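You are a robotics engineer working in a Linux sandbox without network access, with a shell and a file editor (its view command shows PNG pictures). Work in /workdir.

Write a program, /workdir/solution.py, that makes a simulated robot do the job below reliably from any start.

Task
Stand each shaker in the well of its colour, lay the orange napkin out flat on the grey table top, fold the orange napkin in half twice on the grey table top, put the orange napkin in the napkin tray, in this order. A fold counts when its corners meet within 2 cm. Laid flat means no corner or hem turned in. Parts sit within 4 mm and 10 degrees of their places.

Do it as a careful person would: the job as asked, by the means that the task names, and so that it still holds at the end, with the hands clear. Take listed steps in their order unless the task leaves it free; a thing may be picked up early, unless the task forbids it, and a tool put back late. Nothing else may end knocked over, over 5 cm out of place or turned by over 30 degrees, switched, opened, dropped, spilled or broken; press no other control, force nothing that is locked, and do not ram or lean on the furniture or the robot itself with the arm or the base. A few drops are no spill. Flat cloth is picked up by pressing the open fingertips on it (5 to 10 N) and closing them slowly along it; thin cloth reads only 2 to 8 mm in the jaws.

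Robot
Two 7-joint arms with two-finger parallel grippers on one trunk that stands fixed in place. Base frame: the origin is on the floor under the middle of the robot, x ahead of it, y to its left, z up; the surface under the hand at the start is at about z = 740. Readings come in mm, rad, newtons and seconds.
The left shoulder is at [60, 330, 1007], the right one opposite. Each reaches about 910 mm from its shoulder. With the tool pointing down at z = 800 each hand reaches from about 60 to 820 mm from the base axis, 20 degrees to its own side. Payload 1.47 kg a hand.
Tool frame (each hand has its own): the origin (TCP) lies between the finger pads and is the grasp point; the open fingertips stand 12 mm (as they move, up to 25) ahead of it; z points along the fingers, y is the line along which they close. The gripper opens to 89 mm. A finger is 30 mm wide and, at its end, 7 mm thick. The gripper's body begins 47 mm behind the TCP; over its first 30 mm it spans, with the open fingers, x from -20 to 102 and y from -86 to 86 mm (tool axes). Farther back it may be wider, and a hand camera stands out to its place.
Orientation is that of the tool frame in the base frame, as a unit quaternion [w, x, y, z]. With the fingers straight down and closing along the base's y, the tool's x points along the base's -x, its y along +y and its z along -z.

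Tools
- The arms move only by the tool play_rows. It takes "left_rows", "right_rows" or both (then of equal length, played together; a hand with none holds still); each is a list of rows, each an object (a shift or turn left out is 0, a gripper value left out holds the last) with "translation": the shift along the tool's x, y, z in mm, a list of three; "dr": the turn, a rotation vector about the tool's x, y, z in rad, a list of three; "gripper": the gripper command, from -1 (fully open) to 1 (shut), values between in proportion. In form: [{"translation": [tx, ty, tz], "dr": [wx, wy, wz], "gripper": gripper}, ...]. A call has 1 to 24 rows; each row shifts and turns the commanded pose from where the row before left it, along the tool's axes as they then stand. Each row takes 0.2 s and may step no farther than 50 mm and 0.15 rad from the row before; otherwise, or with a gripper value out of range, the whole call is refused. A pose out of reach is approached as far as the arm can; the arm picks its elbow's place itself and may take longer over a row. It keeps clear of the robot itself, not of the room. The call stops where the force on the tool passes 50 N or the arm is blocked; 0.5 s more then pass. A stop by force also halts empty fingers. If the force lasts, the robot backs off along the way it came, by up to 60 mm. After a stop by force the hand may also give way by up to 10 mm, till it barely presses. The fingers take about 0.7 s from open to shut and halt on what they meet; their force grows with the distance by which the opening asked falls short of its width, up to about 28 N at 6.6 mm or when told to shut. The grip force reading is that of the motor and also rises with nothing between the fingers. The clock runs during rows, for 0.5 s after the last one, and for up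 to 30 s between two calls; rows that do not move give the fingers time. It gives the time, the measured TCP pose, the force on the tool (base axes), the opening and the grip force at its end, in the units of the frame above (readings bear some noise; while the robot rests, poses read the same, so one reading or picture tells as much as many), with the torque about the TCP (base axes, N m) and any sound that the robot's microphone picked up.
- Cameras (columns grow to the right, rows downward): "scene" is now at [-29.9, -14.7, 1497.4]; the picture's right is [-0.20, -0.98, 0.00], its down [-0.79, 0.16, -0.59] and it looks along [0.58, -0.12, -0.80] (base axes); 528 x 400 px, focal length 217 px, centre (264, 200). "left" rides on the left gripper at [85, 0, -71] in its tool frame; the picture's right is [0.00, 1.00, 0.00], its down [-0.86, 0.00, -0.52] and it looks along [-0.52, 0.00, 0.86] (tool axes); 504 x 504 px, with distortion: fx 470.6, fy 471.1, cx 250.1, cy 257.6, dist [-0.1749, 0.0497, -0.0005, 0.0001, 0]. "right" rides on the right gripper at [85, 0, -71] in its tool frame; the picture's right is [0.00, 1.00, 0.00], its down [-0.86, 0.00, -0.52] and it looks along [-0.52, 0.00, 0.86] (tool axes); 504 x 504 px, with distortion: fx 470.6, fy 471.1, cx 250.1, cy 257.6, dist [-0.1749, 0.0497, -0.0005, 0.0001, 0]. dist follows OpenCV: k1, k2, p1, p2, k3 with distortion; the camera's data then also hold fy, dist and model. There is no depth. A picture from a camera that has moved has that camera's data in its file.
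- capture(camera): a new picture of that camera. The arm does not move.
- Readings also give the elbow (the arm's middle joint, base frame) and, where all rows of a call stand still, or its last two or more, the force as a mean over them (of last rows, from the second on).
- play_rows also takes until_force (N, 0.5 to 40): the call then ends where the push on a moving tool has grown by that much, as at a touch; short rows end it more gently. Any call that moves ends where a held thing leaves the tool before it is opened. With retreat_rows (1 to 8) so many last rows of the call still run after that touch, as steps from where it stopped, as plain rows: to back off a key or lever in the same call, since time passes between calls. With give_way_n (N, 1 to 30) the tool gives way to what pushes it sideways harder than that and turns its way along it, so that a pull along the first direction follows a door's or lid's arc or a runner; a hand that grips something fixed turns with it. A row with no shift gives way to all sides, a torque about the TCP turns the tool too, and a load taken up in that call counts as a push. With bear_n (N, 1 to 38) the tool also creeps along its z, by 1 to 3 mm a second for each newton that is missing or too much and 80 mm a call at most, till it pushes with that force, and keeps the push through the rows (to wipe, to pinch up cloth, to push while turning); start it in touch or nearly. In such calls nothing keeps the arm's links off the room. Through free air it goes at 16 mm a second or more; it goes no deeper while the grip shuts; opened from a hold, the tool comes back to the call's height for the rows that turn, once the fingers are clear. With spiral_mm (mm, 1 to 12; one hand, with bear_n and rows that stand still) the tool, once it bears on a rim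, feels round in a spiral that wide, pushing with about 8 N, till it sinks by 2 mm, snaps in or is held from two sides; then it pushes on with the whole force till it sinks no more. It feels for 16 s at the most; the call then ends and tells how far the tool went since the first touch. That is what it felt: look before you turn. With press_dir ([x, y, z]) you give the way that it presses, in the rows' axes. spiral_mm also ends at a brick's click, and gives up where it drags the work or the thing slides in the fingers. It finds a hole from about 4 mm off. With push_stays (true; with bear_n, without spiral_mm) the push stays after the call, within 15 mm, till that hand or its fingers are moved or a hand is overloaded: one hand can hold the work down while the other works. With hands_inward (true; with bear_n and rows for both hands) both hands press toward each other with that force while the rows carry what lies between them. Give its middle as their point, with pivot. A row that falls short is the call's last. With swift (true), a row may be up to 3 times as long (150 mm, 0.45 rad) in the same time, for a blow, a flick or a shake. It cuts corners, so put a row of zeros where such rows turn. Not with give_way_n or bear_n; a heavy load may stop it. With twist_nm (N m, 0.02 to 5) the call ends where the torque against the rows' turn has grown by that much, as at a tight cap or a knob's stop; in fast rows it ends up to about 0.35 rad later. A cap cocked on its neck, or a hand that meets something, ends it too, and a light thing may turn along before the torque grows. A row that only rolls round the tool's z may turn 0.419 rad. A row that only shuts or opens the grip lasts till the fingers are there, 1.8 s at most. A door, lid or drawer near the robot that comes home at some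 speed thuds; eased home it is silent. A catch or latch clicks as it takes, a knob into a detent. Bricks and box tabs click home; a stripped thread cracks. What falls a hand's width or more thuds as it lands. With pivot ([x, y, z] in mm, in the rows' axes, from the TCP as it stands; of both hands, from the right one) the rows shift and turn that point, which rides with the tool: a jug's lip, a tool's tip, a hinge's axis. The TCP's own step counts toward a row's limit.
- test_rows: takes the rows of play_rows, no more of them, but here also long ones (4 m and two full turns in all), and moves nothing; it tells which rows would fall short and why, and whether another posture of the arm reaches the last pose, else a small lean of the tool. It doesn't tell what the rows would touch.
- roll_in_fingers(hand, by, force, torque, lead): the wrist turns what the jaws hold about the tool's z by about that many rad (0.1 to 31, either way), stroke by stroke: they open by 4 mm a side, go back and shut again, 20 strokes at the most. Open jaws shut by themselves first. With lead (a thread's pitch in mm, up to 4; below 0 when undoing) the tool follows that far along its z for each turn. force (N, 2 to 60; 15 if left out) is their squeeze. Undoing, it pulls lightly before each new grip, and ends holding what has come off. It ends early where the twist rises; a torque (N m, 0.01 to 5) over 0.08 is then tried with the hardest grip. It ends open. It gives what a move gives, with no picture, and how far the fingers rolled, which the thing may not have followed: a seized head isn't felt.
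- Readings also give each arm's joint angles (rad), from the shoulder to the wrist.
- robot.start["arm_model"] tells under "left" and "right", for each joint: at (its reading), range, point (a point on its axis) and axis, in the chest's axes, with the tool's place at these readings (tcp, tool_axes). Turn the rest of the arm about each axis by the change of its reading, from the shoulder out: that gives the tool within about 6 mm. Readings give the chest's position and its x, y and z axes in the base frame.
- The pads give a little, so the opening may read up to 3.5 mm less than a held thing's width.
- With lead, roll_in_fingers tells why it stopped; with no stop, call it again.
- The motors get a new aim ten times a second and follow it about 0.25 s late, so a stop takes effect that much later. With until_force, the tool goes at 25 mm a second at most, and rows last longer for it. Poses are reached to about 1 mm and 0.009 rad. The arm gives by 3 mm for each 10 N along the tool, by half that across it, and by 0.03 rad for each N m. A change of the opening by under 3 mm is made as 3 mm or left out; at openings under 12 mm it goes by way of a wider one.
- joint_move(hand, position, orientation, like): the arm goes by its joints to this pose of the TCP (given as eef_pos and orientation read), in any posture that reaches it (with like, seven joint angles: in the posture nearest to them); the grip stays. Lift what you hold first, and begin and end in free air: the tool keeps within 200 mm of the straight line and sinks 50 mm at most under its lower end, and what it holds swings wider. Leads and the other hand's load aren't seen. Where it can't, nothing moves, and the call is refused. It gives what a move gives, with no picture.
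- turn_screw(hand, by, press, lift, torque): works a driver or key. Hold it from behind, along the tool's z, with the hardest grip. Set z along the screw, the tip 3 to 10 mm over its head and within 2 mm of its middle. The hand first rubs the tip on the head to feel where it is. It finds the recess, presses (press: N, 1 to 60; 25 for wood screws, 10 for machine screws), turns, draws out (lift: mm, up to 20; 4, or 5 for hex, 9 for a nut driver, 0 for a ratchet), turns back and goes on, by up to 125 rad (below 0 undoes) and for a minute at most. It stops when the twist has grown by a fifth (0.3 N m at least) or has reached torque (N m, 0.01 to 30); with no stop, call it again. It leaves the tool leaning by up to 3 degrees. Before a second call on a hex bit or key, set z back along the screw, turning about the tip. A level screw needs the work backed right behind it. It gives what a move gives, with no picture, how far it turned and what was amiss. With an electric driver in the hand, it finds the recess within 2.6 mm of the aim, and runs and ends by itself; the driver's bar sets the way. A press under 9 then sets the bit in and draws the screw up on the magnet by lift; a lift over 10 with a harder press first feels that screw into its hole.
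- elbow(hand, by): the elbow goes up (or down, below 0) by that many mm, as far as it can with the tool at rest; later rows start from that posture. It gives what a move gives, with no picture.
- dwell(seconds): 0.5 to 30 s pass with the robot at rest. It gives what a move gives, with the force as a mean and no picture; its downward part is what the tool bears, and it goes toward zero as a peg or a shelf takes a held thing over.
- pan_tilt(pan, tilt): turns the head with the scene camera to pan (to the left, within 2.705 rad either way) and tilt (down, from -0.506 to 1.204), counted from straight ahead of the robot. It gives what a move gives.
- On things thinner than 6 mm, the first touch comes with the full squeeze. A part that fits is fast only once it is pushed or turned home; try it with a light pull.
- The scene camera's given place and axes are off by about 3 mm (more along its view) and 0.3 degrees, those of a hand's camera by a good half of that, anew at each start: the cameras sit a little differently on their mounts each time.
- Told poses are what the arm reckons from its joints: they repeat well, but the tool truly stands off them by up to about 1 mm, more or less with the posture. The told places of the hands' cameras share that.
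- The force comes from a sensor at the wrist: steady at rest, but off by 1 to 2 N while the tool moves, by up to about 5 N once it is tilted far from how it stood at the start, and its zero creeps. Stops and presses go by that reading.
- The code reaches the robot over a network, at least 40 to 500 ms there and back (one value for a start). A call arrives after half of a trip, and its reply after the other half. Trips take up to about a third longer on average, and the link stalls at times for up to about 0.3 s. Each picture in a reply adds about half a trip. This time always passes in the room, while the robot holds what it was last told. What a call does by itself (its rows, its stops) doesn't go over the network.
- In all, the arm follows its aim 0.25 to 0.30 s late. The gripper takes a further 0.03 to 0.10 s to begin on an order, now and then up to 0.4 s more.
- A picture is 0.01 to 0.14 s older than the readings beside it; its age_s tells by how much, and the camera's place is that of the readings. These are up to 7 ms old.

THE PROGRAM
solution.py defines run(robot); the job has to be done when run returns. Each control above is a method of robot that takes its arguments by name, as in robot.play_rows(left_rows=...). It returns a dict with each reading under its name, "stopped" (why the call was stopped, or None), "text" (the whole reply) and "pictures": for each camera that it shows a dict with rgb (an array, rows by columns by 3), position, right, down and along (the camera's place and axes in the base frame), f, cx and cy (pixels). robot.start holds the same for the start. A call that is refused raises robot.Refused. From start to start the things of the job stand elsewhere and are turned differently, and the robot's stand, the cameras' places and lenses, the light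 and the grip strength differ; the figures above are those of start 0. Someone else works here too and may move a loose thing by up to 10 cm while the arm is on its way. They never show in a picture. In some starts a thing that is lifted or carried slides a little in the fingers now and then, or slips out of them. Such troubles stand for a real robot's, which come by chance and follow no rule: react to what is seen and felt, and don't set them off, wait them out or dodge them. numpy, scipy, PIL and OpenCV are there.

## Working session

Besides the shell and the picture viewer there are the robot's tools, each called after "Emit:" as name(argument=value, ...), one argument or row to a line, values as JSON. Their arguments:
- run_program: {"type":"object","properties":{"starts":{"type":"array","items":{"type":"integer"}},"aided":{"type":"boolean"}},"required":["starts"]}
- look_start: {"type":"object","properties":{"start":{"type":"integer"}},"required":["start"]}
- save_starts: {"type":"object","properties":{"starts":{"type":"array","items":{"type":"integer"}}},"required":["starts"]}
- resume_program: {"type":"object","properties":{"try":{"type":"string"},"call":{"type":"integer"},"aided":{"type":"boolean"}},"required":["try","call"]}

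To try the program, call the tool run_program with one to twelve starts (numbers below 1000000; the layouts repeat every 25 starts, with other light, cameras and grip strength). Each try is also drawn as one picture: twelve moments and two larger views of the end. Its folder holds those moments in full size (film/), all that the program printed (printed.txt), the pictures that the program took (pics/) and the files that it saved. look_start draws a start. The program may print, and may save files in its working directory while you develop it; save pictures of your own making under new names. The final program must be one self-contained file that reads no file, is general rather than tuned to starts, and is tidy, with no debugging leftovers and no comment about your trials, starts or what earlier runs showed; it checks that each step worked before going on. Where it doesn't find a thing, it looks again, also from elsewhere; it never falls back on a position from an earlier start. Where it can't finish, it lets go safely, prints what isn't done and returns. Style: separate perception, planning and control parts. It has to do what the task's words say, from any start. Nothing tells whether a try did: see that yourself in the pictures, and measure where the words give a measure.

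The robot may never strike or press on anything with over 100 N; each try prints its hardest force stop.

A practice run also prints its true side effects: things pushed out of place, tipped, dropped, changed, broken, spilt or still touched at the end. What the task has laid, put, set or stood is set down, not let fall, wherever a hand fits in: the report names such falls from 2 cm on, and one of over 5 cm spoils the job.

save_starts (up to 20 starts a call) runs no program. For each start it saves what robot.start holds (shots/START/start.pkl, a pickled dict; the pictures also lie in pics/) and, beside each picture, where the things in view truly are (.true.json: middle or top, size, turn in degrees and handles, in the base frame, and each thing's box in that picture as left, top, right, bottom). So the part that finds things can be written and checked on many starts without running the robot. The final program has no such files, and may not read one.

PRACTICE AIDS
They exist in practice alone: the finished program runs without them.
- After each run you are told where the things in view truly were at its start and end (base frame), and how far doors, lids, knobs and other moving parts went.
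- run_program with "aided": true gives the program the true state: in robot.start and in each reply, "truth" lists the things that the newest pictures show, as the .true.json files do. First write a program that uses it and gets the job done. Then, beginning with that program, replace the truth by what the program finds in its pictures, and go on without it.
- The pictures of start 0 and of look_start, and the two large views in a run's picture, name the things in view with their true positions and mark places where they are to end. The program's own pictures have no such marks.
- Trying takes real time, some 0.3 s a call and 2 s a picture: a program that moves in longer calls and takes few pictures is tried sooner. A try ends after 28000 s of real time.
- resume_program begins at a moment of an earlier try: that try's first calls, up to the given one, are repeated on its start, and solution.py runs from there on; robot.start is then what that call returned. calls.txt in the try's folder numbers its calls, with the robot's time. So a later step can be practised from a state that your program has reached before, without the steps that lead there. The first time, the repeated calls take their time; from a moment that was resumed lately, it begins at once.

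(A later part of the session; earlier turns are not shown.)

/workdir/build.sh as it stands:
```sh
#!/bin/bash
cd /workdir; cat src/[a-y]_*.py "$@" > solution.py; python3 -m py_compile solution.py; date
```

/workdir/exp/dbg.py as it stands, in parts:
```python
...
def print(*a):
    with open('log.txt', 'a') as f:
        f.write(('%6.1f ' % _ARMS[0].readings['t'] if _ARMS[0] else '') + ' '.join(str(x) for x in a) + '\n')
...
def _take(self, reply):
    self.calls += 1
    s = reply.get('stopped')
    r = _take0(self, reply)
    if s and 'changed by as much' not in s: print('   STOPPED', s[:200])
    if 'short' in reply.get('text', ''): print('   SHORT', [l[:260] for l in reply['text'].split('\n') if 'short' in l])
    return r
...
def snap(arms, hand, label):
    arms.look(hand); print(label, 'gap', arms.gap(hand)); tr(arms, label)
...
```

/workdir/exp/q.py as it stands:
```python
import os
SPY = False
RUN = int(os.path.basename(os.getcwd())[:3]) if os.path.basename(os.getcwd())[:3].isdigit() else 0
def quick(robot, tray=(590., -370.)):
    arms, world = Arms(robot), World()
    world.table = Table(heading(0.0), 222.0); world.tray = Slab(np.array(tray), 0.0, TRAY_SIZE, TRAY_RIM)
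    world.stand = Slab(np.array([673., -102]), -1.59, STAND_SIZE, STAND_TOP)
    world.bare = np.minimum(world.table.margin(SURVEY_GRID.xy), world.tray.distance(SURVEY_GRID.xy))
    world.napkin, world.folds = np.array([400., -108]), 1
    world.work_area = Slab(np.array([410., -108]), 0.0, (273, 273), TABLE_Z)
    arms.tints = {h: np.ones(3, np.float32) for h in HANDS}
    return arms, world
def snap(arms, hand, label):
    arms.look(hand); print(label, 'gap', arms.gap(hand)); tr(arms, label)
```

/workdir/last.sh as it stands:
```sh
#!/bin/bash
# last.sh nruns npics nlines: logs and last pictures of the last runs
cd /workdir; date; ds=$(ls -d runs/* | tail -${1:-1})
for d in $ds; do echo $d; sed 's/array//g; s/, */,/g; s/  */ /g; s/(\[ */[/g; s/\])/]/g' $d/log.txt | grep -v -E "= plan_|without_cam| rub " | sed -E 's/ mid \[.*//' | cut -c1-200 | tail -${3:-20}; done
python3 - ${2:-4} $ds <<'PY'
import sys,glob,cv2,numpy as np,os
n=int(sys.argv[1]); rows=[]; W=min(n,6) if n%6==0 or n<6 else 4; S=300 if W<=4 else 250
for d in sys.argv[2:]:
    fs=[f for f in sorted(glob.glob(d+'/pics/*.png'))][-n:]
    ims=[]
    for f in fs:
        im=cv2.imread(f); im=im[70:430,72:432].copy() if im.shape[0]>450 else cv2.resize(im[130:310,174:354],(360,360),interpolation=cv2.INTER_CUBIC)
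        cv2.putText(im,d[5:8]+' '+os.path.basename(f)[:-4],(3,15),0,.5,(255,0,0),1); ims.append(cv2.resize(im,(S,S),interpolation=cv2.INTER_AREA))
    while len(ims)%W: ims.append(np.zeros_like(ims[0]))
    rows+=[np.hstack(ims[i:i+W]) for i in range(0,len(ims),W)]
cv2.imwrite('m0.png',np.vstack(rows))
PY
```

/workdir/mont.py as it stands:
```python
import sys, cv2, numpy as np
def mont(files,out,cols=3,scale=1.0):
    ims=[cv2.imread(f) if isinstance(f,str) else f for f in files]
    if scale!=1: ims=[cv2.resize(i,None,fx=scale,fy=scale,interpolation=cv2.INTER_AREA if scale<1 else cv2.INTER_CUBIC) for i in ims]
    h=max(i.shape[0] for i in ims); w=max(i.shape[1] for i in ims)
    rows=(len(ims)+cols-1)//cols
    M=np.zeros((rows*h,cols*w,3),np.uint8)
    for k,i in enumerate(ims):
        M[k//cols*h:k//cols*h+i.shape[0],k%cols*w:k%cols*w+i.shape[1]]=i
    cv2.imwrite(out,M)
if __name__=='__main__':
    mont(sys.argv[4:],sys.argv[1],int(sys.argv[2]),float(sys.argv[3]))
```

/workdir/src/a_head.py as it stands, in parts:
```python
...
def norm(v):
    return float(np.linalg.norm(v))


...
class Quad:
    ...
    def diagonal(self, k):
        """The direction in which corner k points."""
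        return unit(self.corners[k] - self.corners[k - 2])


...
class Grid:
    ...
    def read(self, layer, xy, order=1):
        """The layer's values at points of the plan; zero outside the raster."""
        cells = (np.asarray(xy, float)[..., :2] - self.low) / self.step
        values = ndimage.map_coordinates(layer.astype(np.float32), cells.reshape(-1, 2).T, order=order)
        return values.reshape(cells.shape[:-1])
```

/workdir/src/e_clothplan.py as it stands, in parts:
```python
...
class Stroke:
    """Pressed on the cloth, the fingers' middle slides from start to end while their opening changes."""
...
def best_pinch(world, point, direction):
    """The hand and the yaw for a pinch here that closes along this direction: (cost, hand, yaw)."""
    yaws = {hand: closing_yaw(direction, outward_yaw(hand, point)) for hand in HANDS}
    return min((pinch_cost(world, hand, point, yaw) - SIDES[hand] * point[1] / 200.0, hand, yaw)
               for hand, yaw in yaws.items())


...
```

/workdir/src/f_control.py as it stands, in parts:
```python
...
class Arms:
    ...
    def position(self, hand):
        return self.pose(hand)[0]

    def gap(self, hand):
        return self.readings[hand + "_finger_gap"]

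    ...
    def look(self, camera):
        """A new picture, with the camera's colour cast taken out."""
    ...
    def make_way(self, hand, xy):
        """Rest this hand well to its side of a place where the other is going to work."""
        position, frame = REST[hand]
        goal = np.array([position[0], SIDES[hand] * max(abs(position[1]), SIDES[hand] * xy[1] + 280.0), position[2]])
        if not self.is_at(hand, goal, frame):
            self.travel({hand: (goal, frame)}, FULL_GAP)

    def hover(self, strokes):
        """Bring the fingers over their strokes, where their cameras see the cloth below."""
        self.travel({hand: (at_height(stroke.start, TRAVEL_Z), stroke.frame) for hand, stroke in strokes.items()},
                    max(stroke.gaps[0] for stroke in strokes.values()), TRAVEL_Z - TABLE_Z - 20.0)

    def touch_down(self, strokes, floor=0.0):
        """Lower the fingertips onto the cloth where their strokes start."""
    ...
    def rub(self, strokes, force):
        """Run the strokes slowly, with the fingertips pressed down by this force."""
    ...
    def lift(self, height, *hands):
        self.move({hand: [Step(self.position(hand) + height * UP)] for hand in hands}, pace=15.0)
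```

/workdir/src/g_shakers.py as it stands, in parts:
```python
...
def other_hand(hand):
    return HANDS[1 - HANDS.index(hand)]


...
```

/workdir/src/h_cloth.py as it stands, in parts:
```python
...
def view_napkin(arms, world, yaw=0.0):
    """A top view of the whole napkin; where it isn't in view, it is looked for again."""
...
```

View /workdir/m0.png

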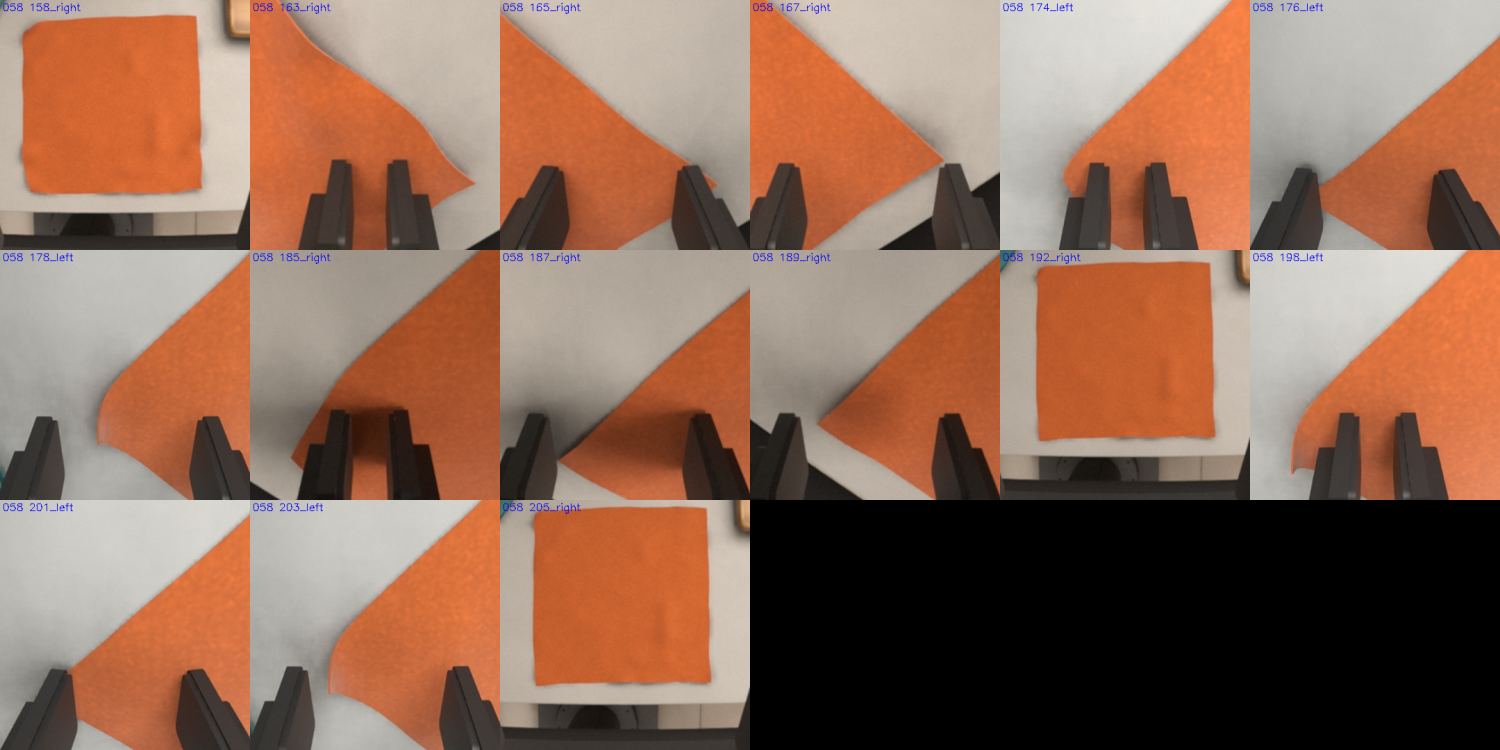

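```bash
cd /workdir && for s in 10 16 21; do echo == $s; grep -E "TRUTH|^ *[0-9.]+ > (make_fold|flip_over|put_in_tray)" runs/057_start$s/log.txt | awk '{k=$0; sub(/^ *[0-9.]+ +/,"",k); if (k!=p) print; p=k}' | tail -9 | sed 's/, /,/g' | cut -c1-170; done; python3 mont.py m0.png 6 0.9 $(ls runs/057_start10/n*[0-9].png | tail -9) $(ls runs/057_start21/n*[0-9].png | tail -9)
```

```text
== 10
 476.6    TRUTH  [[552,-230,741],[541,44,745],[284,30,741],[295,-227,746]] 0.97 756.0 sides [274,257,257,257] diag 373 366
 515.5    TRUTH  [[532,-255,741],[520,19,746],[260,4,741],[268,-258,741]] 0.99 751.0 sides [274,260,262,264] diag 376 375
 559.4    TRUTH  [[514,-227,741],[501,48,747],[229,35,741],[245,-235,741]] 1.0 748.0 sides [275,272,270,269] diag 387 382
 566.0 > make_fold call 304 []
 603.3    TRUTH  [[367,-251,741],[357,22,741],[355,27,745],[353,-240,741]] 0.51 757.0 sides [273,7,267,18] diag 278 262
 609.9 > flip_over call 321 []
 637.4    TRUTH  [[372,27,764],[355,31,741],[355,35,743],[364,38,760]] 0.25 767.0 sides [29,4,19,14] diag 28 22
 637.4 > put_in_tray call 335 []
 661.0    TRUTH  [[547,-305,759],[530,-303,746],[533,-301,750],[541,-301,761]] 0.27 772.0 sides [21,5,14,7] diag 17 19
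== 16
 272.5    TRUTH  [[283,26,741],[289,-236,748],[553,-237,741],[546,34,741]] 0.98 752.0 sides [262,264,271,263] diag 377 373
 312.8    TRUTH  [[258,1,741],[262,-263,747],[532,-258,741],[523,13,741]] 0.98 752.0 sides [264,270,271,265] diag 377 380
 328.4    TRUTH  [[243,16,741],[257,-254,747],[525,-253,741],[518,18,741]] 0.98 747.0 sides [270,268,271,275] diag 390 377
 335.9 > make_fold call 180 []
 376.5    TRUTH  [[346,31,742],[349,-241,748],[346,-248,741],[347,25,741]] 0.53 748.0 sides [272,10,273,6] diag 279 266
 384.0 > flip_over call 197 []
 415.0    TRUTH  [[347,40,742],[352,46,747],[350,43,751],[346,34,741]] 0.27 758.0 sides [9,5,14,6] diag 10 15
 415.0 > put_in_tray call 211 []
 441.8    TRUTH  [[533,-291,746],[537,-290,749],[533,-296,751],[531,-293,746]] 0.26 760.0 sides [5,7,6,3] diag 7 7
== 21
 254.6    TRUTH  [[247,28,743],[270,-228,755],[536,-218,741],[513,45,757]] 0.98 757.0 sides [257,267,264,267] diag 380 365
 279.0    TRUTH  [[226,7,744],[252,-255,754],[522,-233,741],[492,28,757]] 0.99 757.0 sides [263,271,263,267] diag 381 371
 306.8    TRUTH  [[246,37,743],[272,-224,754],[542,-204,741],[515,59,758]] 0.99 758.0 sides [263,271,265,270] diag 382 373
 313.9 > make_fold call 176 []
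 352.9    TRUTH  [[335,27,761],[335,-233,756],[333,-239,741],[346,18,741]] 0.52 761.0 sides [260,16,257,25] diag 267 252
 360.0 > flip_over call 193 []
 389.7    TRUTH  [[330,40,741],[336,52,741],[336,49,748],[346,27,741]] 0.26 760.0 sides [13,8,25,21] diag 13 27
 389.7 > put_in_tray call 207 []
 416.7    TRUTH  [[542,-290,747],[543,-285,748],[542,-290,751],[540,-286,746]] 0.26 762.0 sides [5,6,7,5] diag 4 4
```

View /workdir/m0.png

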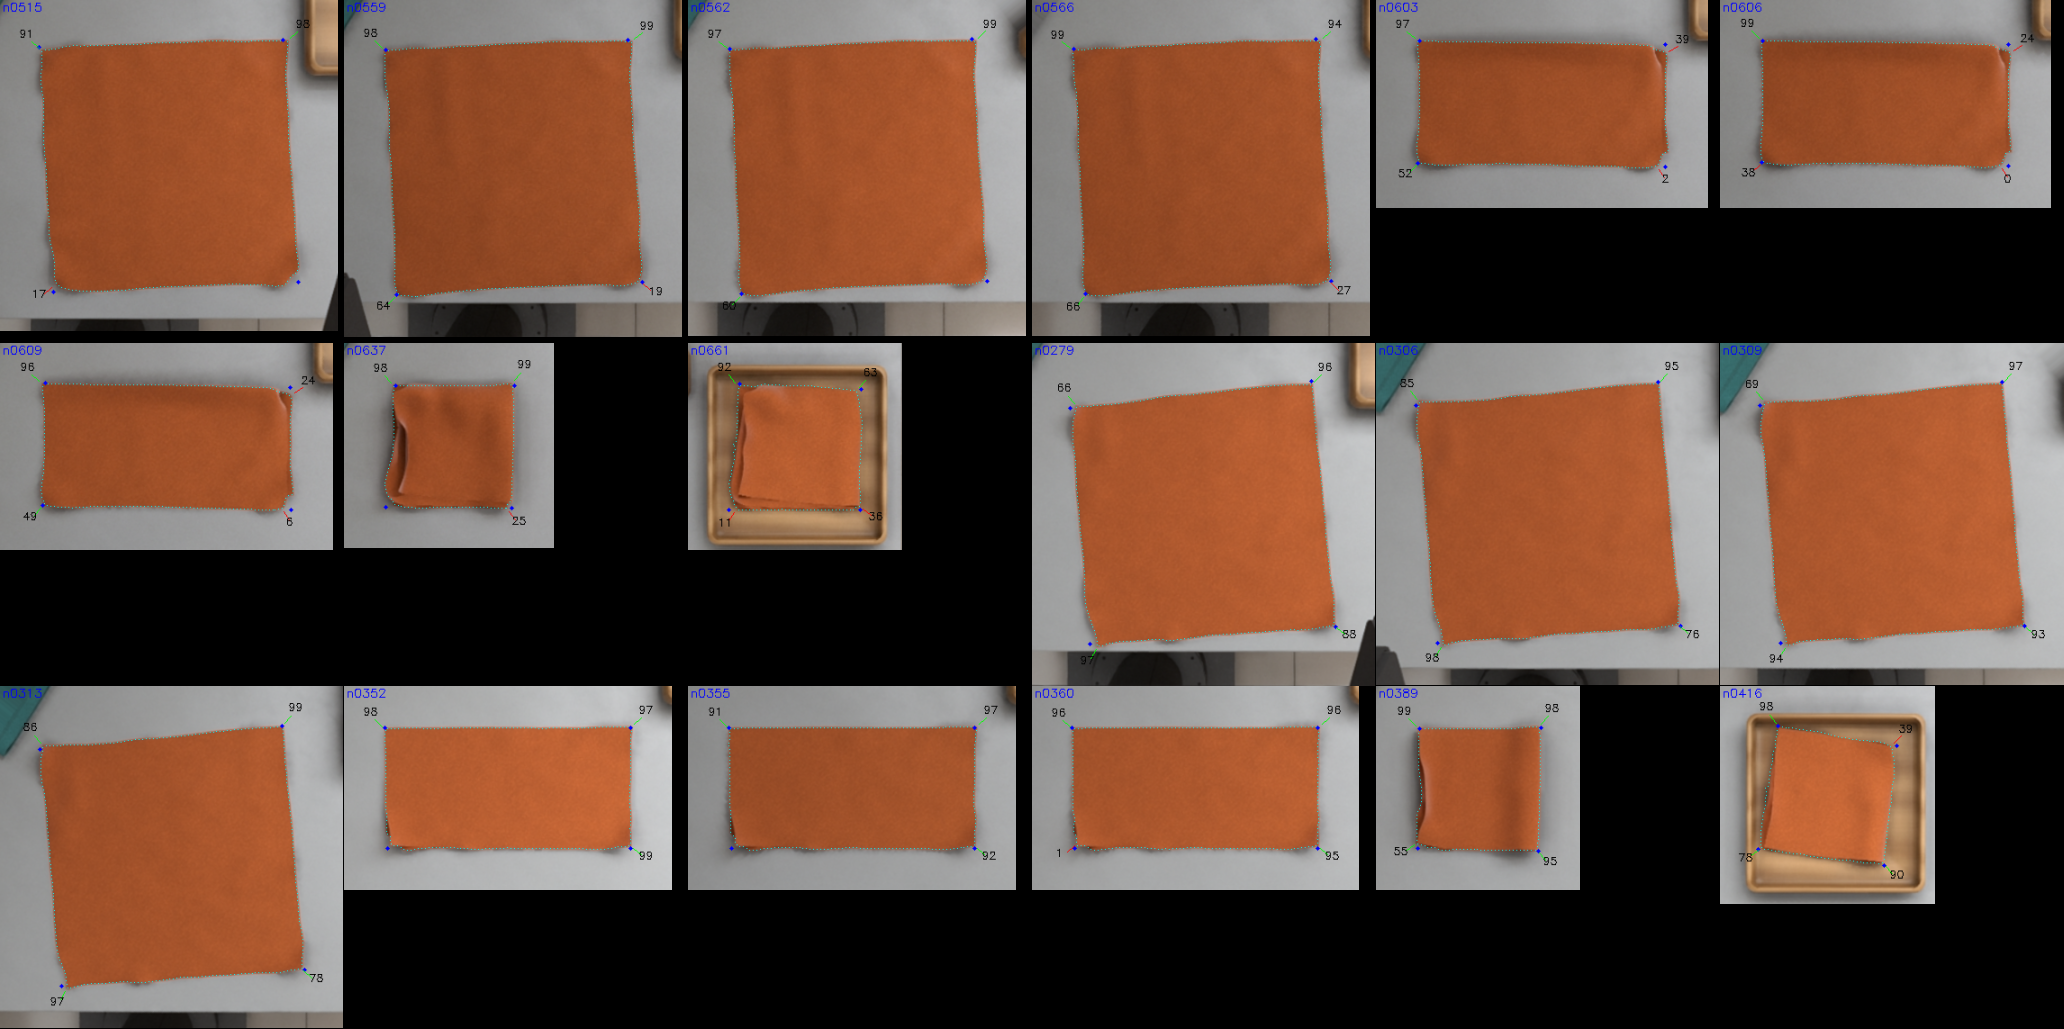

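```bash
cd /workdir && cat > curl.py <<'EOF'
import glob,re,json,numpy as np,sys
for d in sorted(glob.glob('runs/*')):
    if int(d[5:8])<int(sys.argv[1]): continue
    try: L=open(d+'/log.txt').read().split('\n')
    except: continue
    out=[];prev=None
    for l in L:
        m=re.search(r'^\s*([\d.]+)\s+TRUTH (\w*) (\[\[.*\]\]) ([\d.]+) ([\d.]+)',l)
        if '> hang_and_lay' in l or '> draw_out' in l: out.append('H' if 'hang' in l else 'D')
        if not m or float(m[4])<0.95 or m[2]: continue
        c=np.array(json.loads(m[3]),float)
        if c[:,2].min()<738: continue
        a=np.cross(c[2]-c[0],c[3]-c[1])[2]
        s=('+' if a>0 else '-')+'/'.join(str(int(z-741)) for z in c[:,2])+'(%d,%d)'%(np.linalg.norm((c[0]-c[2])[:2]),np.linalg.norm((c[1]-c[3])[:2]))
        if not out or out[-1][:-9]!=s[:-9]: out.append(s)
    if any(len(o)>1 for o in out): print(d[5:],' '.join(out))
EOF
python3 curl.py 0 | cut -c1-330 | tail -40
```

```text
024_start3 H +6/0/0/24(374,351) +0/0/0/18(392,376)
024_start6 H H +0/0/0/4(375,376) H +0/0/0/4(375,376) H +3/0/0/3(359,383) H +3/0/0/2(359,381) H
025_start1 H H +0/1/0/0(385,365) H +0/4/0/0(382,377)
025_start3 H +0/0/0/23(379,364) +0/0/0/18(391,375)
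025_start5 H +5/0/0/2(365,381) H +1/0/0/0(373,372) +0/0/0/0(390,377)
025_start6 H +14/0/0/4(377,338) H +13/0/0/2(372,368) +5/0/0/2(389,380)
026_start2 +0/4/0/3(382,374)
027_start2 +0/4/0/3(382,374)
029_start10 H H D H H H +3/0/0/3(388,354) +3/0/0/1(389,367) D D H H H
029_start11 H H D H H +0/14/0/0(392,371) D D H H -0/0/3/5(365,380)
029_start13 H H H H H H +0/4/3/1(381,355) +0/2/3/1(392,370) D D H H
029_start18 H +0/0/0/0(381,378) D H +9/0/0/1(374,378) +5/0/0/1(384,381) D D H H H D
030_start2 +0/4/0/3(382,374)
035_start2 +0/4/0/3(382,374)
036_start2 +0/4/0/3(382,374)
043_start2 +0/4/0/3(382,374)
057_start10 H +3/8/0/20(381,360) +1/9/0/22(382,365) +1/8/0/22(374,366) +1/4/0/22(366,371) D H +0/4/0/15(323,380) H +0/4/0/5(373,366) +0/5/0/0(375,374) +0/6/0/0(387,381)
057_start13 H +0/7/0/22(376,356) +0/9/0/22(377,359) +-1/8/0/22(376,361) H +0/9/14/11(370,356) +0/9/14/18(372,356) H +0/9/9/10(378,357) +0/9/8/16(377,357) H +0/9/0/13(375,350)
057_start14 H +0/2/0/0(372,372) H +0/6/0/0(370,367) +0/9/0/0(370,368) +0/8/0/0(365,372) +-1/6/0/0(365,378) H +0/7/0/0(366,366) +0/9/0/0(367,371) D D D H
057_start16 H +0/7/0/0(376,372) +0/6/0/0(377,379)
057_start21 H +2/14/0/16(379,365) +3/13/0/16(381,371) +2/13/0/17(381,373)
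057_start22 D H H D H H H -1/0/5/10(379,340) -0/0/5/10(386,339) H -0/0/0/8(376,353) -1/0/0/8(382,353) -2/0/1/5(390,362) -2/0/3/5(388,358) D H
057_start9 H H +7/11/0/0(381,355) +6/11/0/0(383,354) H +4/8/18/0(375,360) +4/9/0/0(386,359) H +3/8/1/0(373,360) +4/9/1/0(381,358) D D D
058_start13 +0/9/0/22(376,354) +0/5/0/19(387,372)
```

```bash
cd /workdir && cat > exp/e61.py <<'EOF'
def run(robot):
    arms, world = quick(robot)
    world.folds = 0
    napkin = view_napkin(arms, world)
    k = int(np.argmax(napkin.quad.corners @ [1, 1]))
    corner, outward = napkin.quad.corners[k], napkin.quad.diagonal(k)
    D = 50.0
    cost, hand, yaw = best_pinch(world, corner - D / 2 * outward, outward)
    inner = corner - D * outward
    def S(g0, g1, lean): return {hand: Stroke(inner + g0 / 2 * outward, inner + g1 / 2 * outward, yaw, (g0, g1), -lean * outward)}
    arms.make_way(other_hand(hand), corner)
    arms.hover(S(13, 45, 0.01))
    arms.look(hand)
    for close in (0, 8, 16, 26, 45):
        arms.touch_down(S(13, 45, 0.0))
        arms.rub(S(13, 45, 0.0), 8.0)
        if close == 0:
            snap(arms, hand, 'pressed')
            arms._take(robot.dwell(seconds=20))
        else:
            arms.rub(S(45, 45 - close, 0), 8.0)
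            snap(arms, hand, 'closed%d' % close)
            arms.rub(S(45 - close, 45, 0), 8.0)
        arms.lift(30.0, hand)
        snap(arms, hand, 'lifted%d' % close)
    view_napkin(arms, world)
EOF
./build.sh exp/dbg.py exp/q.py exp/e61.py
```

```text
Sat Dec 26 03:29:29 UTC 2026
```

Emit:
resume_program(
  try="057_start13",
  call=126,
  aided=true,
)

```text
start 13: the program ran to its end; ended at 308 s after 47 calls; force stops 0; side effects: none; picture: runs/059_start13/film.png
truly, at the start (base frame, mm): cruet stand middle [666.0, -106.0, 751.0], turned -89.0 degrees; paprika shaker middle [597.0, -65.0, 772.0], turned 80.0 degrees; garlic shaker middle [850.0, -23.0, 772.0], turned -172.0 degrees; parsley shaker middle [552.0, -5.0, 772.0], turned -111.0 degrees; pepper shaker middle [538.0, -84.0, 772.0], turned 167.0 degrees; sea salt shaker middle [530.0, -156.0, 772.0], turned -71.0 degrees; orange napkin middle [321.0, -336.0, 754.0], its own corners [[287.0, -253.0, 741.0], [248.0, -407.0, 743.0], [388.0, -432.0, 741.0], [374.0, -232.0, 741.0]], 41% lying open; grey table top top [580.0, 175.0, 740.0], turned 90.0 degrees; napkin tray top [590.0, -370.0, 745.0], turned -90.0 degrees; teal t-shirt middle [491.0, 310.0, 742.0], its own corners (two of the hem, then the upper outer ends) [[259.0, 144.0, 742.0], [259.0, 477.0, 742.0], [606.0, 563.0, 743.0], [606.0, 58.0, 743.0]], the middle of its top edge [694.0, 310.0, 742.0], 100% lying open; napkin tray middle [590.0, -370.0, 752.0], turned -90.0 degrees
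truly, at the end (base frame, mm): cruet stand middle [666.0, -106.0, 751.0], turned -89.0 degrees; paprika shaker middle [665.0, 6.0, 780.0], turned 84.0 degrees; orange napkin middle [409.0, -73.0, 741.0], its own corners [[278.0, 57.0, 741.0], [275.0, -204.0, 750.0], [544.0, -211.0, 741.0], [537.0, 55.0, 757.0]], 96% lying open; grey table top top [580.0, 175.0, 740.0], turned 90.0 degrees; napkin tray top [590.0, -370.0, 745.0], turned -90.0 degrees; teal t-shirt middle [491.0, 310.0, 742.0], its own corners (two of the hem, then the upper outer ends) [[259.0, 144.0, 742.0], [259.0, 477.0, 742.0], [606.0, 563.0, 743.0], [606.0, 58.0, 743.0]], the middle of its top edge [694.0, 310.0, 742.0], 100% lying open
```

```bash
cd /workdir && ./last.sh 1 12 40
```

```text
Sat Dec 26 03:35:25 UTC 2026
runs/059_start13
 214.5 n0214.png area 0.983 len [273.3 269.2 266.2 273.7] gaps [ 5.1 3. 13.7 9.6] rag 9.7 rum 0
 214.5 TRUTH [[252,33,741],[259,-231,750],[526,-225,741],[499,29,763]] 0.97 763.0 sides [264,267,256,248] diag 376 354
 227.2 pressed gap 45.6
 227.2 TRUTH pressed [[251,33,741],[258,-229,750],[526,-226,741],[520,48,743]] 0.99 750.0 sides [262,268,274,269] diag 378 381
 249.1 lifted0 gap 44.9
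 249.1 TRUTH lifted0 [[251,33,741],[259,-228,750],[527,-225,741],[512,42,758]] 0.98 758.0 sides [261,268,268,262] diag 378 370
 258.1 closed8 gap 35.5
 258.1 TRUTH closed8 [[257,38,741],[263,-222,750],[531,-222,741],[523,50,747]] 0.98 750.0 sides [260,268,272,266] diag 378 376
 262.5 lifted8 gap 44.9
 262.5 TRUTH lifted8 [[257,38,741],[264,-222,750],[532,-221,741],[518,48,758]] 0.98 758.0 sides [260,268,270,262] diag 378 371
 271.9 closed16 gap 27.3
 271.9 TRUTH closed16 [[266,46,741],[269,-215,750],[537,-217,741],[519,47,757]] 0.96 757.0 sides [261,268,265,254] diag 378 362
 276.0 lifted16 gap 44.5
 276.0 TRUTH lifted16 [[266,46,741],[269,-215,750],[537,-217,741],[525,50,757]] 0.97 757.0 sides [261,268,268,260] diag 378 369
 285.3 closed26 gap 17.6
 285.3 TRUTH closed26 [[272,51,741],[271,-210,750],[540,-215,741],[522,40,756]] 0.95 756.0 sides [261,269,256,251] diag 378 354
 289.7 lifted26 gap 45.2
 289.7 TRUTH lifted26 [[272,51,741],[271,-210,750],[540,-215,741],[531,52,757]] 0.98 757.0 sides [261,269,268,259] diag 378 369
 299.6 closed45 gap 2.0
 299.6 TRUTH closed45 [[278,57,741],[275,-204,750],[544,-211,741],[517,31,754]] 0.92 760.0 sides [261,269,244,241] diag 378 337
 304.6 lifted45 gap 45.2
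 304.6 TRUTH lifted45 [[278,57,741],[275,-204,750],[544,-211,741],[537,55,757]] 0.96 757.0 sides [261,269,267,260] diag 378 368
 308.2 n0308.png area 0.985 len [272.5 271.4 267. 270.8] gaps [3.8 3.1 2.8 9.4] rag 7.0 rum 0
 308.2 TRUTH [[278,57,741],[275,-204,750],[544,-211,741],[537,55,757]] 0.96 757.0 sides [261,269,267,260] diag 378 368
```

View /workdir/m0.png

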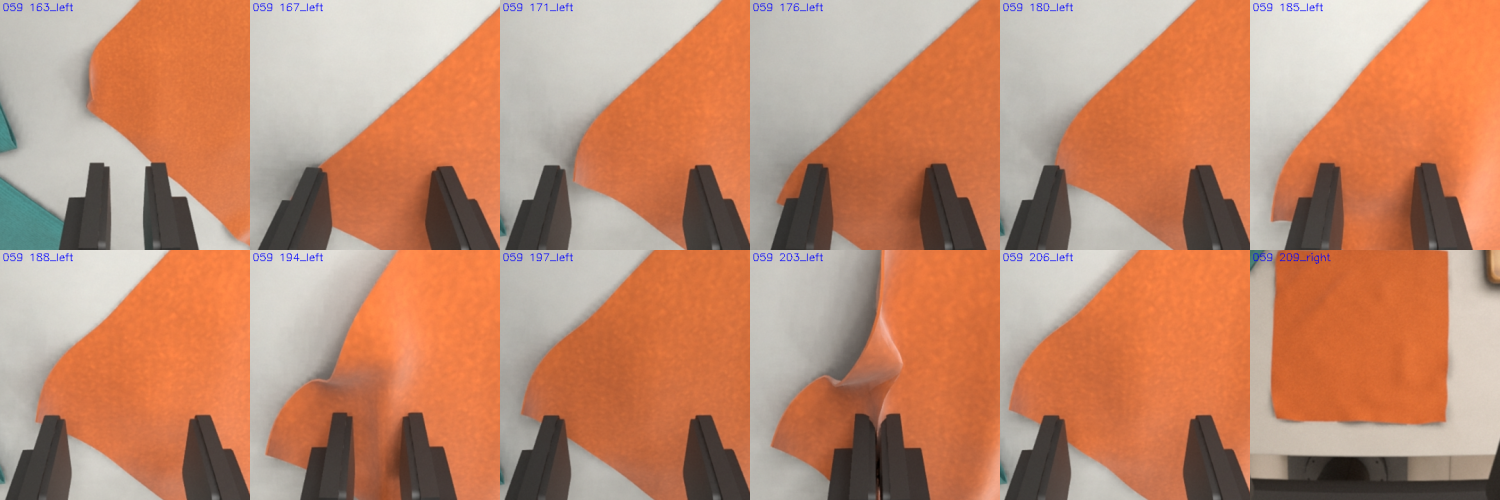

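```bash
cd /workdir && cat > exp/e62.py <<'EOF'
def truth_corner(arms, near):
    for t in arms.readings.get('truth') or []:
        if t['name'] == 'orange napkin':
            c = np.array(t['own_corners'], float)
            return c[np.argmin(np.linalg.norm(c[:, :2] - near, axis=1))]
def run(robot):
    arms, world = quick(robot)
    world.folds = 0
    napkin = view_napkin(arms, world)
    for way, closes in (([1, 1], (14, 24)), ([-1, -1], (14,))):
      k = int(np.argmax(napkin.quad.corners @ way))
      corner, outward = napkin.quad.corners[k], napkin.quad.diagonal(k)
      cost, hand, yaw = best_pinch(world, corner - 25 * outward, outward)
      arms.make_way(other_hand(hand), corner)
      for close in closes:
        inner = corner - 42.0 * outward
        def S(g0, g1, lean): return {hand: Stroke(inner + g0 / 2 * outward, inner + g1 / 2 * outward, yaw, (g0, g1), -lean * outward)}
        arms.hover(S(13, 45, 0.005))
        arms.touch_down(S(13, 45, 0.005))
        arms.rub(S(13, 36, 0.005), 8.0)
        snap(arms, hand, 'pressed')
        tip = truth_corner(arms, corner)
        g = max((tip[:2] - inner) @ outward - 3.0, 36)
        print('tip', tip, 'inner', inner, 'g', g, 'tool', arms.position(hand))
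        if g > 39: arms.rub(S(36, g, 0.005), 8.0)
        else: g = 36
        snap(arms, hand, 'ontip')
        mid = inner + g / 2 * outward
        arms.rub({hand: Stroke(mid, mid, yaw, (g, g - close))}, 8.0)
        snap(arms, hand, 'closed%d' % close)
        arms.rub({hand: Stroke(mid, mid, yaw, (g - close, g + 6))}, 8.0)
        arms.lift(30.0, hand)
        snap(arms, hand, 'lifted%d' % close)
        corner = tip[:2]
    view_napkin(arms, world)
EOF
./build.sh exp/dbg.py exp/q.py exp/e62.py
```

```text
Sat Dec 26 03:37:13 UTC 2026
```

Emit:
resume_program(
  try="057_start13",
  call=126,
  aided=true,
)

```text
start 13: the program ran to its end; ended at 284 s after 43 calls; force stops 0; side effects: none; picture: runs/060_start13/film.png
truly, at the start (base frame, mm): cruet stand middle [666.0, -106.0, 751.0], turned -89.0 degrees; paprika shaker middle [597.0, -65.0, 772.0], turned 80.0 degrees; garlic shaker middle [850.0, -23.0, 772.0], turned -172.0 degrees; parsley shaker middle [552.0, -5.0, 772.0], turned -111.0 degrees; pepper shaker middle [538.0, -84.0, 772.0], turned 167.0 degrees; sea salt shaker middle [530.0, -156.0, 772.0], turned -71.0 degrees; orange napkin middle [321.0, -336.0, 754.0], its own corners [[287.0, -253.0, 741.0], [248.0, -407.0, 743.0], [388.0, -432.0, 741.0], [374.0, -232.0, 741.0]], 41% lying open; grey table top top [580.0, 175.0, 740.0], turned 90.0 degrees; napkin tray top [590.0, -370.0, 745.0], turned -90.0 degrees; teal t-shirt middle [491.0, 310.0, 742.0], its own corners (two of the hem, then the upper outer ends) [[259.0, 144.0, 742.0], [259.0, 477.0, 742.0], [606.0, 563.0, 743.0], [606.0, 58.0, 743.0]], the middle of its top edge [694.0, 310.0, 742.0], 100% lying open; napkin tray middle [590.0, -370.0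, 752.0], turned -90.0 degrees
truly, at the end (base frame, mm): cruet stand middle [666.0, -106.0, 751.0], turned -89.0 degrees; paprika shaker middle [665.0, 6.0, 780.0], turned 84.0 degrees; orange napkin middle [398.0, -82.0, 741.0], its own corners [[266.0, 45.0, 741.0], [266.0, -217.0, 746.0], [537.0, -217.0, 741.0], [524.0, 50.0, 756.0]], 98% lying open; grey table top top [580.0, 175.0, 740.0], turned 90.0 degrees; napkin tray top [590.0, -370.0, 745.0], turned -90.0 degrees; teal t-shirt middle [491.0, 310.0, 742.0], its own corners (two of the hem, then the upper outer ends) [[259.0, 144.0, 742.0], [259.0, 477.0, 742.0], [606.0, 563.0, 743.0], [606.0, 58.0, 743.0]], the middle of its top edge [694.0, 310.0, 742.0], 100% lying open
```

```bash
cd /workdir && ./last.sh 1 12 40
```

```text
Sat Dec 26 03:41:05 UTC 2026
runs/060_start13
 214.5 n0214.png area 0.982 len [273.1 269.5 265.7 273.7] gaps [ 4.9 3.1 13.6 10.4] rag 9.5 rum 0
 214.5 TRUTH [[252,33,741],[259,-231,750],[526,-225,741],[499,30,763]] 0.98 763.0 sides [264,267,257,248] diag 376 355
 226.6 pressed gap 36.3
 226.6 TRUTH pressed [[252,33,741],[258,-231,750],[526,-225,741],[516,43,740]] 0.98 750.0 sides [264,268,268,264] diag 376 376
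 226.6 tip [516. 43. 740.] inner [487.7 16.1] g 36.00728170579641 tool [501.1 27.3 765.5]
 226.6 ontip gap 36.3
 226.6 TRUTH ontip [[252,33,741],[258,-231,750],[526,-225,741],[516,43,740]] 0.98 750.0 sides [264,268,268,264] diag 376 376
 230.5 closed14 gap 21.1
 230.5 TRUTH closed14 [[252,33,741],[259,-227,750],[526,-226,741],[512,38,740]] 0.98 750.0 sides [260,267,264,260] diag 377 367
 235.7 lifted14 gap 42.1
 235.7 TRUTH lifted14 [[252,33,741],[259,-227,750],[526,-226,741],[511,39,760]] 0.98 760.0 sides [260,267,266,260] diag 377 367
 243.6 pressed gap 36.3
 243.6 TRUTH pressed [[255,35,741],[259,-226,750],[527,-226,741],[523,47,750]] 0.98 750.0 sides [261,268,273,268] diag 377 380
 243.6 tip [523. 47. 750.] inner [487. 12.6] g 46.727451518621066 tool [500. 23.3 765.1]
 246.4 ontip gap 48.4
 246.4 TRUTH ontip [[258,39,741],[261,-222,750],[529,-224,741],[529,52,740]] 0.98 750.0 sides [261,268,276,271] diag 378 383
 255.1 closed24 gap 21.4
 255.1 TRUTH closed24 [[265,45,741],[268,-215,750],[537,-217,741],[525,47,740]] 0.96 752.0 sides [260,269,264,260] diag 378 367
 259.8 lifted24 gap 52.3
 259.8 TRUTH lifted24 [[265,45,741],[268,-215,750],[537,-217,741],[524,50,756]] 0.96 756.0 sides [260,269,268,259] diag 378 369
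 271.9 pressed gap 36.7
 271.9 TRUTH pressed [[265,45,741],[268,-216,745],[537,-217,741],[524,50,756]] 0.96 756.0 sides [261,269,268,259] diag 378 369
 271.9 tip [ 268. -216. 745.] inner [ 282.4 -198.9] g 36 tool [ 273.1 -209.1 765. ]
 271.9 ontip gap 36.7
 271.9 TRUTH ontip [[265,45,741],[268,-216,745],[537,-217,741],[524,50,756]] 0.96 756.0 sides [261,269,268,259] diag 378 369
 276.2 closed14 gap 20.7
 276.2 TRUTH closed14 [[266,45,741],[267,-217,746],[537,-217,741],[524,50,756]] 0.98 756.0 sides [262,270,268,258] diag 377 371
 280.7 lifted14 gap 41.7
 280.7 TRUTH lifted14 [[266,45,741],[266,-217,746],[537,-217,741],[524,50,756]] 0.98 756.0 sides [262,271,268,258] diag 377 371
 283.5 n0283.png area 0.988 len [275.2 269.2 265.2 273.8] gaps [ 4.3 3.3 1.7 10.1] rag 7.7 rum 0
 283.5 TRUTH [[266,45,741],[266,-217,746],[537,-217,741],[524,50,756]] 0.98 756.0 sides [262,271,268,258] diag 377 371
```

View /workdir/m0.png

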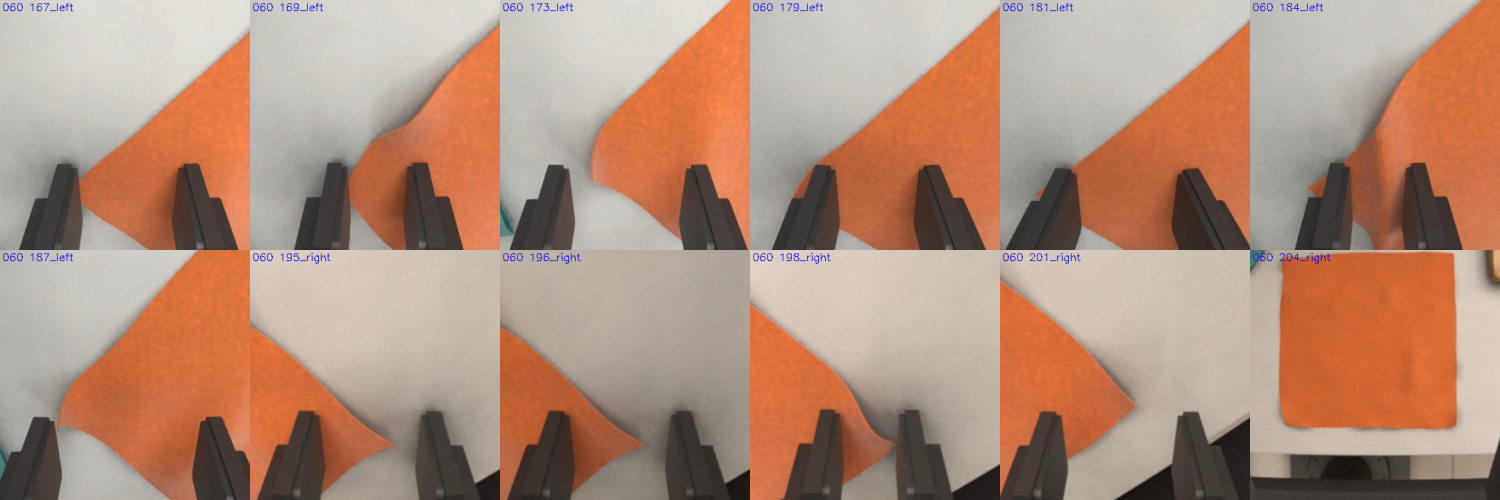

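```bash
cd /workdir && cat > exp/e63.py <<'EOF'
def truth_corner(arms, near):
    for t in arms.readings.get('truth') or []:
        if t['name'] == 'orange napkin':
            c = np.array(t['own_corners'], float)
            return c[np.argmin(np.linalg.norm(c[:, :2] - near, axis=1))]
def run(robot):
    arms, world = quick(robot)
    world.folds = 0
    napkin = view_napkin(arms, world)
    k = int(np.argmax(napkin.quad.corners @ [1, 1]))
    corner, outward = napkin.quad.corners[k], napkin.quad.diagonal(k)
    cost, hand, yaw = best_pinch(world, corner - 25 * outward, outward)
    arms.make_way(other_hand(hand), corner)
    def S(g0, g1, lean): return {hand: Stroke(inner + g0 / 2 * outward, inner + g1 / 2 * outward, yaw, (g0, g1), -lean * outward)}
    for depth, g0, g, end, hold in ((44, 13, 38, None, 0), (29, 0, 25, 0, 0), (29, 0, 25, 0, 8), (38, 0, 33, 0, 8)):
        inner = corner - depth * outward
        arms.hover(S(g0, 45, 0.012))
        arms.touch_down(S(g0, 45, 0.012))
        arms.rub(S(g0, g, 0.012), 8.0)
        snap(arms, hand, 'pressed')
        tip = truth_corner(arms, corner)
        print('tip depth', (tip[:2] - inner) @ outward, tip, 'g', arms.gap(hand))
        if end is not None:
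            mid = inner + g / 2 * outward
            arms.rub({hand: Stroke(mid, mid, yaw, (g, end))}, 9.0)
            if hold: arms._take(robot.dwell(seconds=hold))
            snap(arms, hand, 'closed')
            arms.rub({hand: Stroke(mid, mid, yaw, (end, g + 2))}, 8.0)
            tip = truth_corner(arms, corner)
            snap(arms, hand, 'opened')
            tip = truth_corner(arms, corner)
        arms.lift(30.0, hand)
        snap(arms, hand, 'lifted')
        corner = tip[:2]
    view_napkin(arms, world)
EOF
./build.sh exp/dbg.py exp/q.py exp/e63.py
```

```text
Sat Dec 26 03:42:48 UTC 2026
```

Emit:
resume_program(
  try="057_start13",
  call=126,
  aided=true,
)

```text
start 13: the program ran to its end; ended at 334 s after 51 calls; force stops 0; side effects: none; picture: runs/061_start13/film.png
truly, at the start (base frame, mm): cruet stand middle [666.0, -106.0, 751.0], turned -89.0 degrees; paprika shaker middle [597.0, -65.0, 772.0], turned 80.0 degrees; garlic shaker middle [850.0, -23.0, 772.0], turned -172.0 degrees; parsley shaker middle [552.0, -5.0, 772.0], turned -111.0 degrees; pepper shaker middle [538.0, -84.0, 772.0], turned 167.0 degrees; sea salt shaker middle [530.0, -156.0, 772.0], turned -71.0 degrees; orange napkin middle [321.0, -336.0, 754.0], its own corners [[287.0, -253.0, 741.0], [248.0, -407.0, 743.0], [388.0, -432.0, 741.0], [374.0, -232.0, 741.0]], 41% lying open; grey table top top [580.0, 175.0, 740.0], turned 90.0 degrees; napkin tray top [590.0, -370.0, 745.0], turned -90.0 degrees; teal t-shirt middle [491.0, 310.0, 742.0], its own corners (two of the hem, then the upper outer ends) [[259.0, 144.0, 742.0], [259.0, 477.0, 742.0], [606.0, 563.0, 743.0], [606.0, 58.0, 743.0]], the middle of its top edge [694.0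, 310.0, 742.0], 100% lying open; napkin tray middle [590.0, -370.0, 752.0], turned -90.0 degrees
truly, at the end (base frame, mm): cruet stand middle [666.0, -106.0, 751.0], turned -89.0 degrees; paprika shaker middle [665.0, 6.0, 780.0], turned 84.0 degrees; orange napkin middle [410.0, -74.0, 741.0], its own corners [[280.0, 56.0, 741.0], [275.0, -204.0, 750.0], [543.0, -214.0, 741.0], [537.0, 52.0, 759.0]], 96% lying open; grey table top top [580.0, 175.0, 740.0], turned 90.0 degrees; napkin tray top [590.0, -370.0, 745.0], turned -90.0 degrees; teal t-shirt middle [491.0, 310.0, 742.0], its own corners (two of the hem, then the upper outer ends) [[259.0, 144.0, 742.0], [259.0, 477.0, 742.0], [606.0, 563.0, 743.0], [606.0, 58.0, 743.0]], the middle of its top edge [694.0, 310.0, 742.0], 100% lying open
```

```bash
cd /workdir && ./last.sh 1 18 50 | grep -v gap
```

```text
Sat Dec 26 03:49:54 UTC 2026
runs/061_start13
 214.5 TRUTH [[252,33,741],[258,-231,750],[526,-225,741],[499,30,763]] 0.98 763.0 sides [264,268,257,248] diag 376 355
 226.6 TRUTH pressed [[252,33,741],[258,-229,750],[526,-226,741],[522,48,740]] 0.99 750.0 sides [262,268,274,270] diag 377 383
 226.6 tip depth 49.023071020637225 [522. 48. 740.] g 37.8
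 227.9 TRUTH lifted [[252,33,741],[258,-229,750],[526,-226,741],[510,37,760]] 0.98 760.0 sides [262,268,264,259] diag 377 367
 235.9 TRUTH pressed [[253,34,741],[258,-228,750],[526,-227,741],[524,46,740]] 0.99 750.0 sides [262,268,273,271] diag 378 382
 235.9 tip depth 28.932539345885218 [524. 46. 740.] g 25.7
 244.5 TRUTH closed [[261,40,741],[263,-220,750],[532,-222,741],[515,37,740]] 0.98 751.0 sides [260,269,260,254] diag 377 360
 249.0 TRUTH opened [[261,40,741],[263,-220,750],[532,-222,741],[526,48,740]] 0.98 751.0 sides [260,269,270,265] diag 377 376
 250.2 TRUTH lifted [[261,40,741],[263,-220,750],[532,-222,741],[519,41,760]] 0.98 760.0 sides [260,269,264,259] diag 377 366
 258.1 TRUTH pressed [[262,41,741],[263,-220,750],[532,-222,741],[533,52,742]] 0.99 750.0 sides [261,269,274,271] diag 377 383
 258.1 tip depth 36.72536641244279 [533. 52. 742.] g 25.4
 284.6 TRUTH closed [[267,46,741],[266,-215,750],[535,-221,741],[531,48,750]] 0.97 750.0 sides [261,269,269,264] diag 378 373
 288.2 TRUTH opened [[267,46,741],[266,-215,750],[535,-221,741],[534,52,750]] 0.97 750.0 sides [261,269,273,267] diag 378 378
 289.5 TRUTH lifted [[267,46,741],[266,-215,750],[535,-221,741],[527,45,759]] 0.96 759.0 sides [261,269,267,261] diag 378 369
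 297.8 TRUTH pressed [[273,50,741],[269,-211,750],[538,-219,741],[541,55,750]] 0.99 750.0 sides [261,269,274,268] diag 378 380
 297.8 tip depth 45.001595621366 [541. 55. 750.] g 33.5
 325.1 TRUTH closed [[279,56,741],[275,-204,750],[543,-214,741],[532,46,750]] 0.96 753.0 sides [260,268,260,253] diag 378 359
 328.7 TRUTH opened [[280,56,741],[275,-204,750],[543,-214,741],[542,57,749]] 0.96 750.0 sides [260,268,271,262] diag 377 373
 330.0 TRUTH lifted [[280,56,741],[275,-204,750],[543,-214,741],[537,52,759]] 0.96 759.0 sides [260,268,267,258] diag 377 366
 334.2 TRUTH [[280,56,741],[275,-204,750],[543,-214,741],[537,52,759]] 0.96 759.0 sides [260,268,267,258] diag 377 366
```

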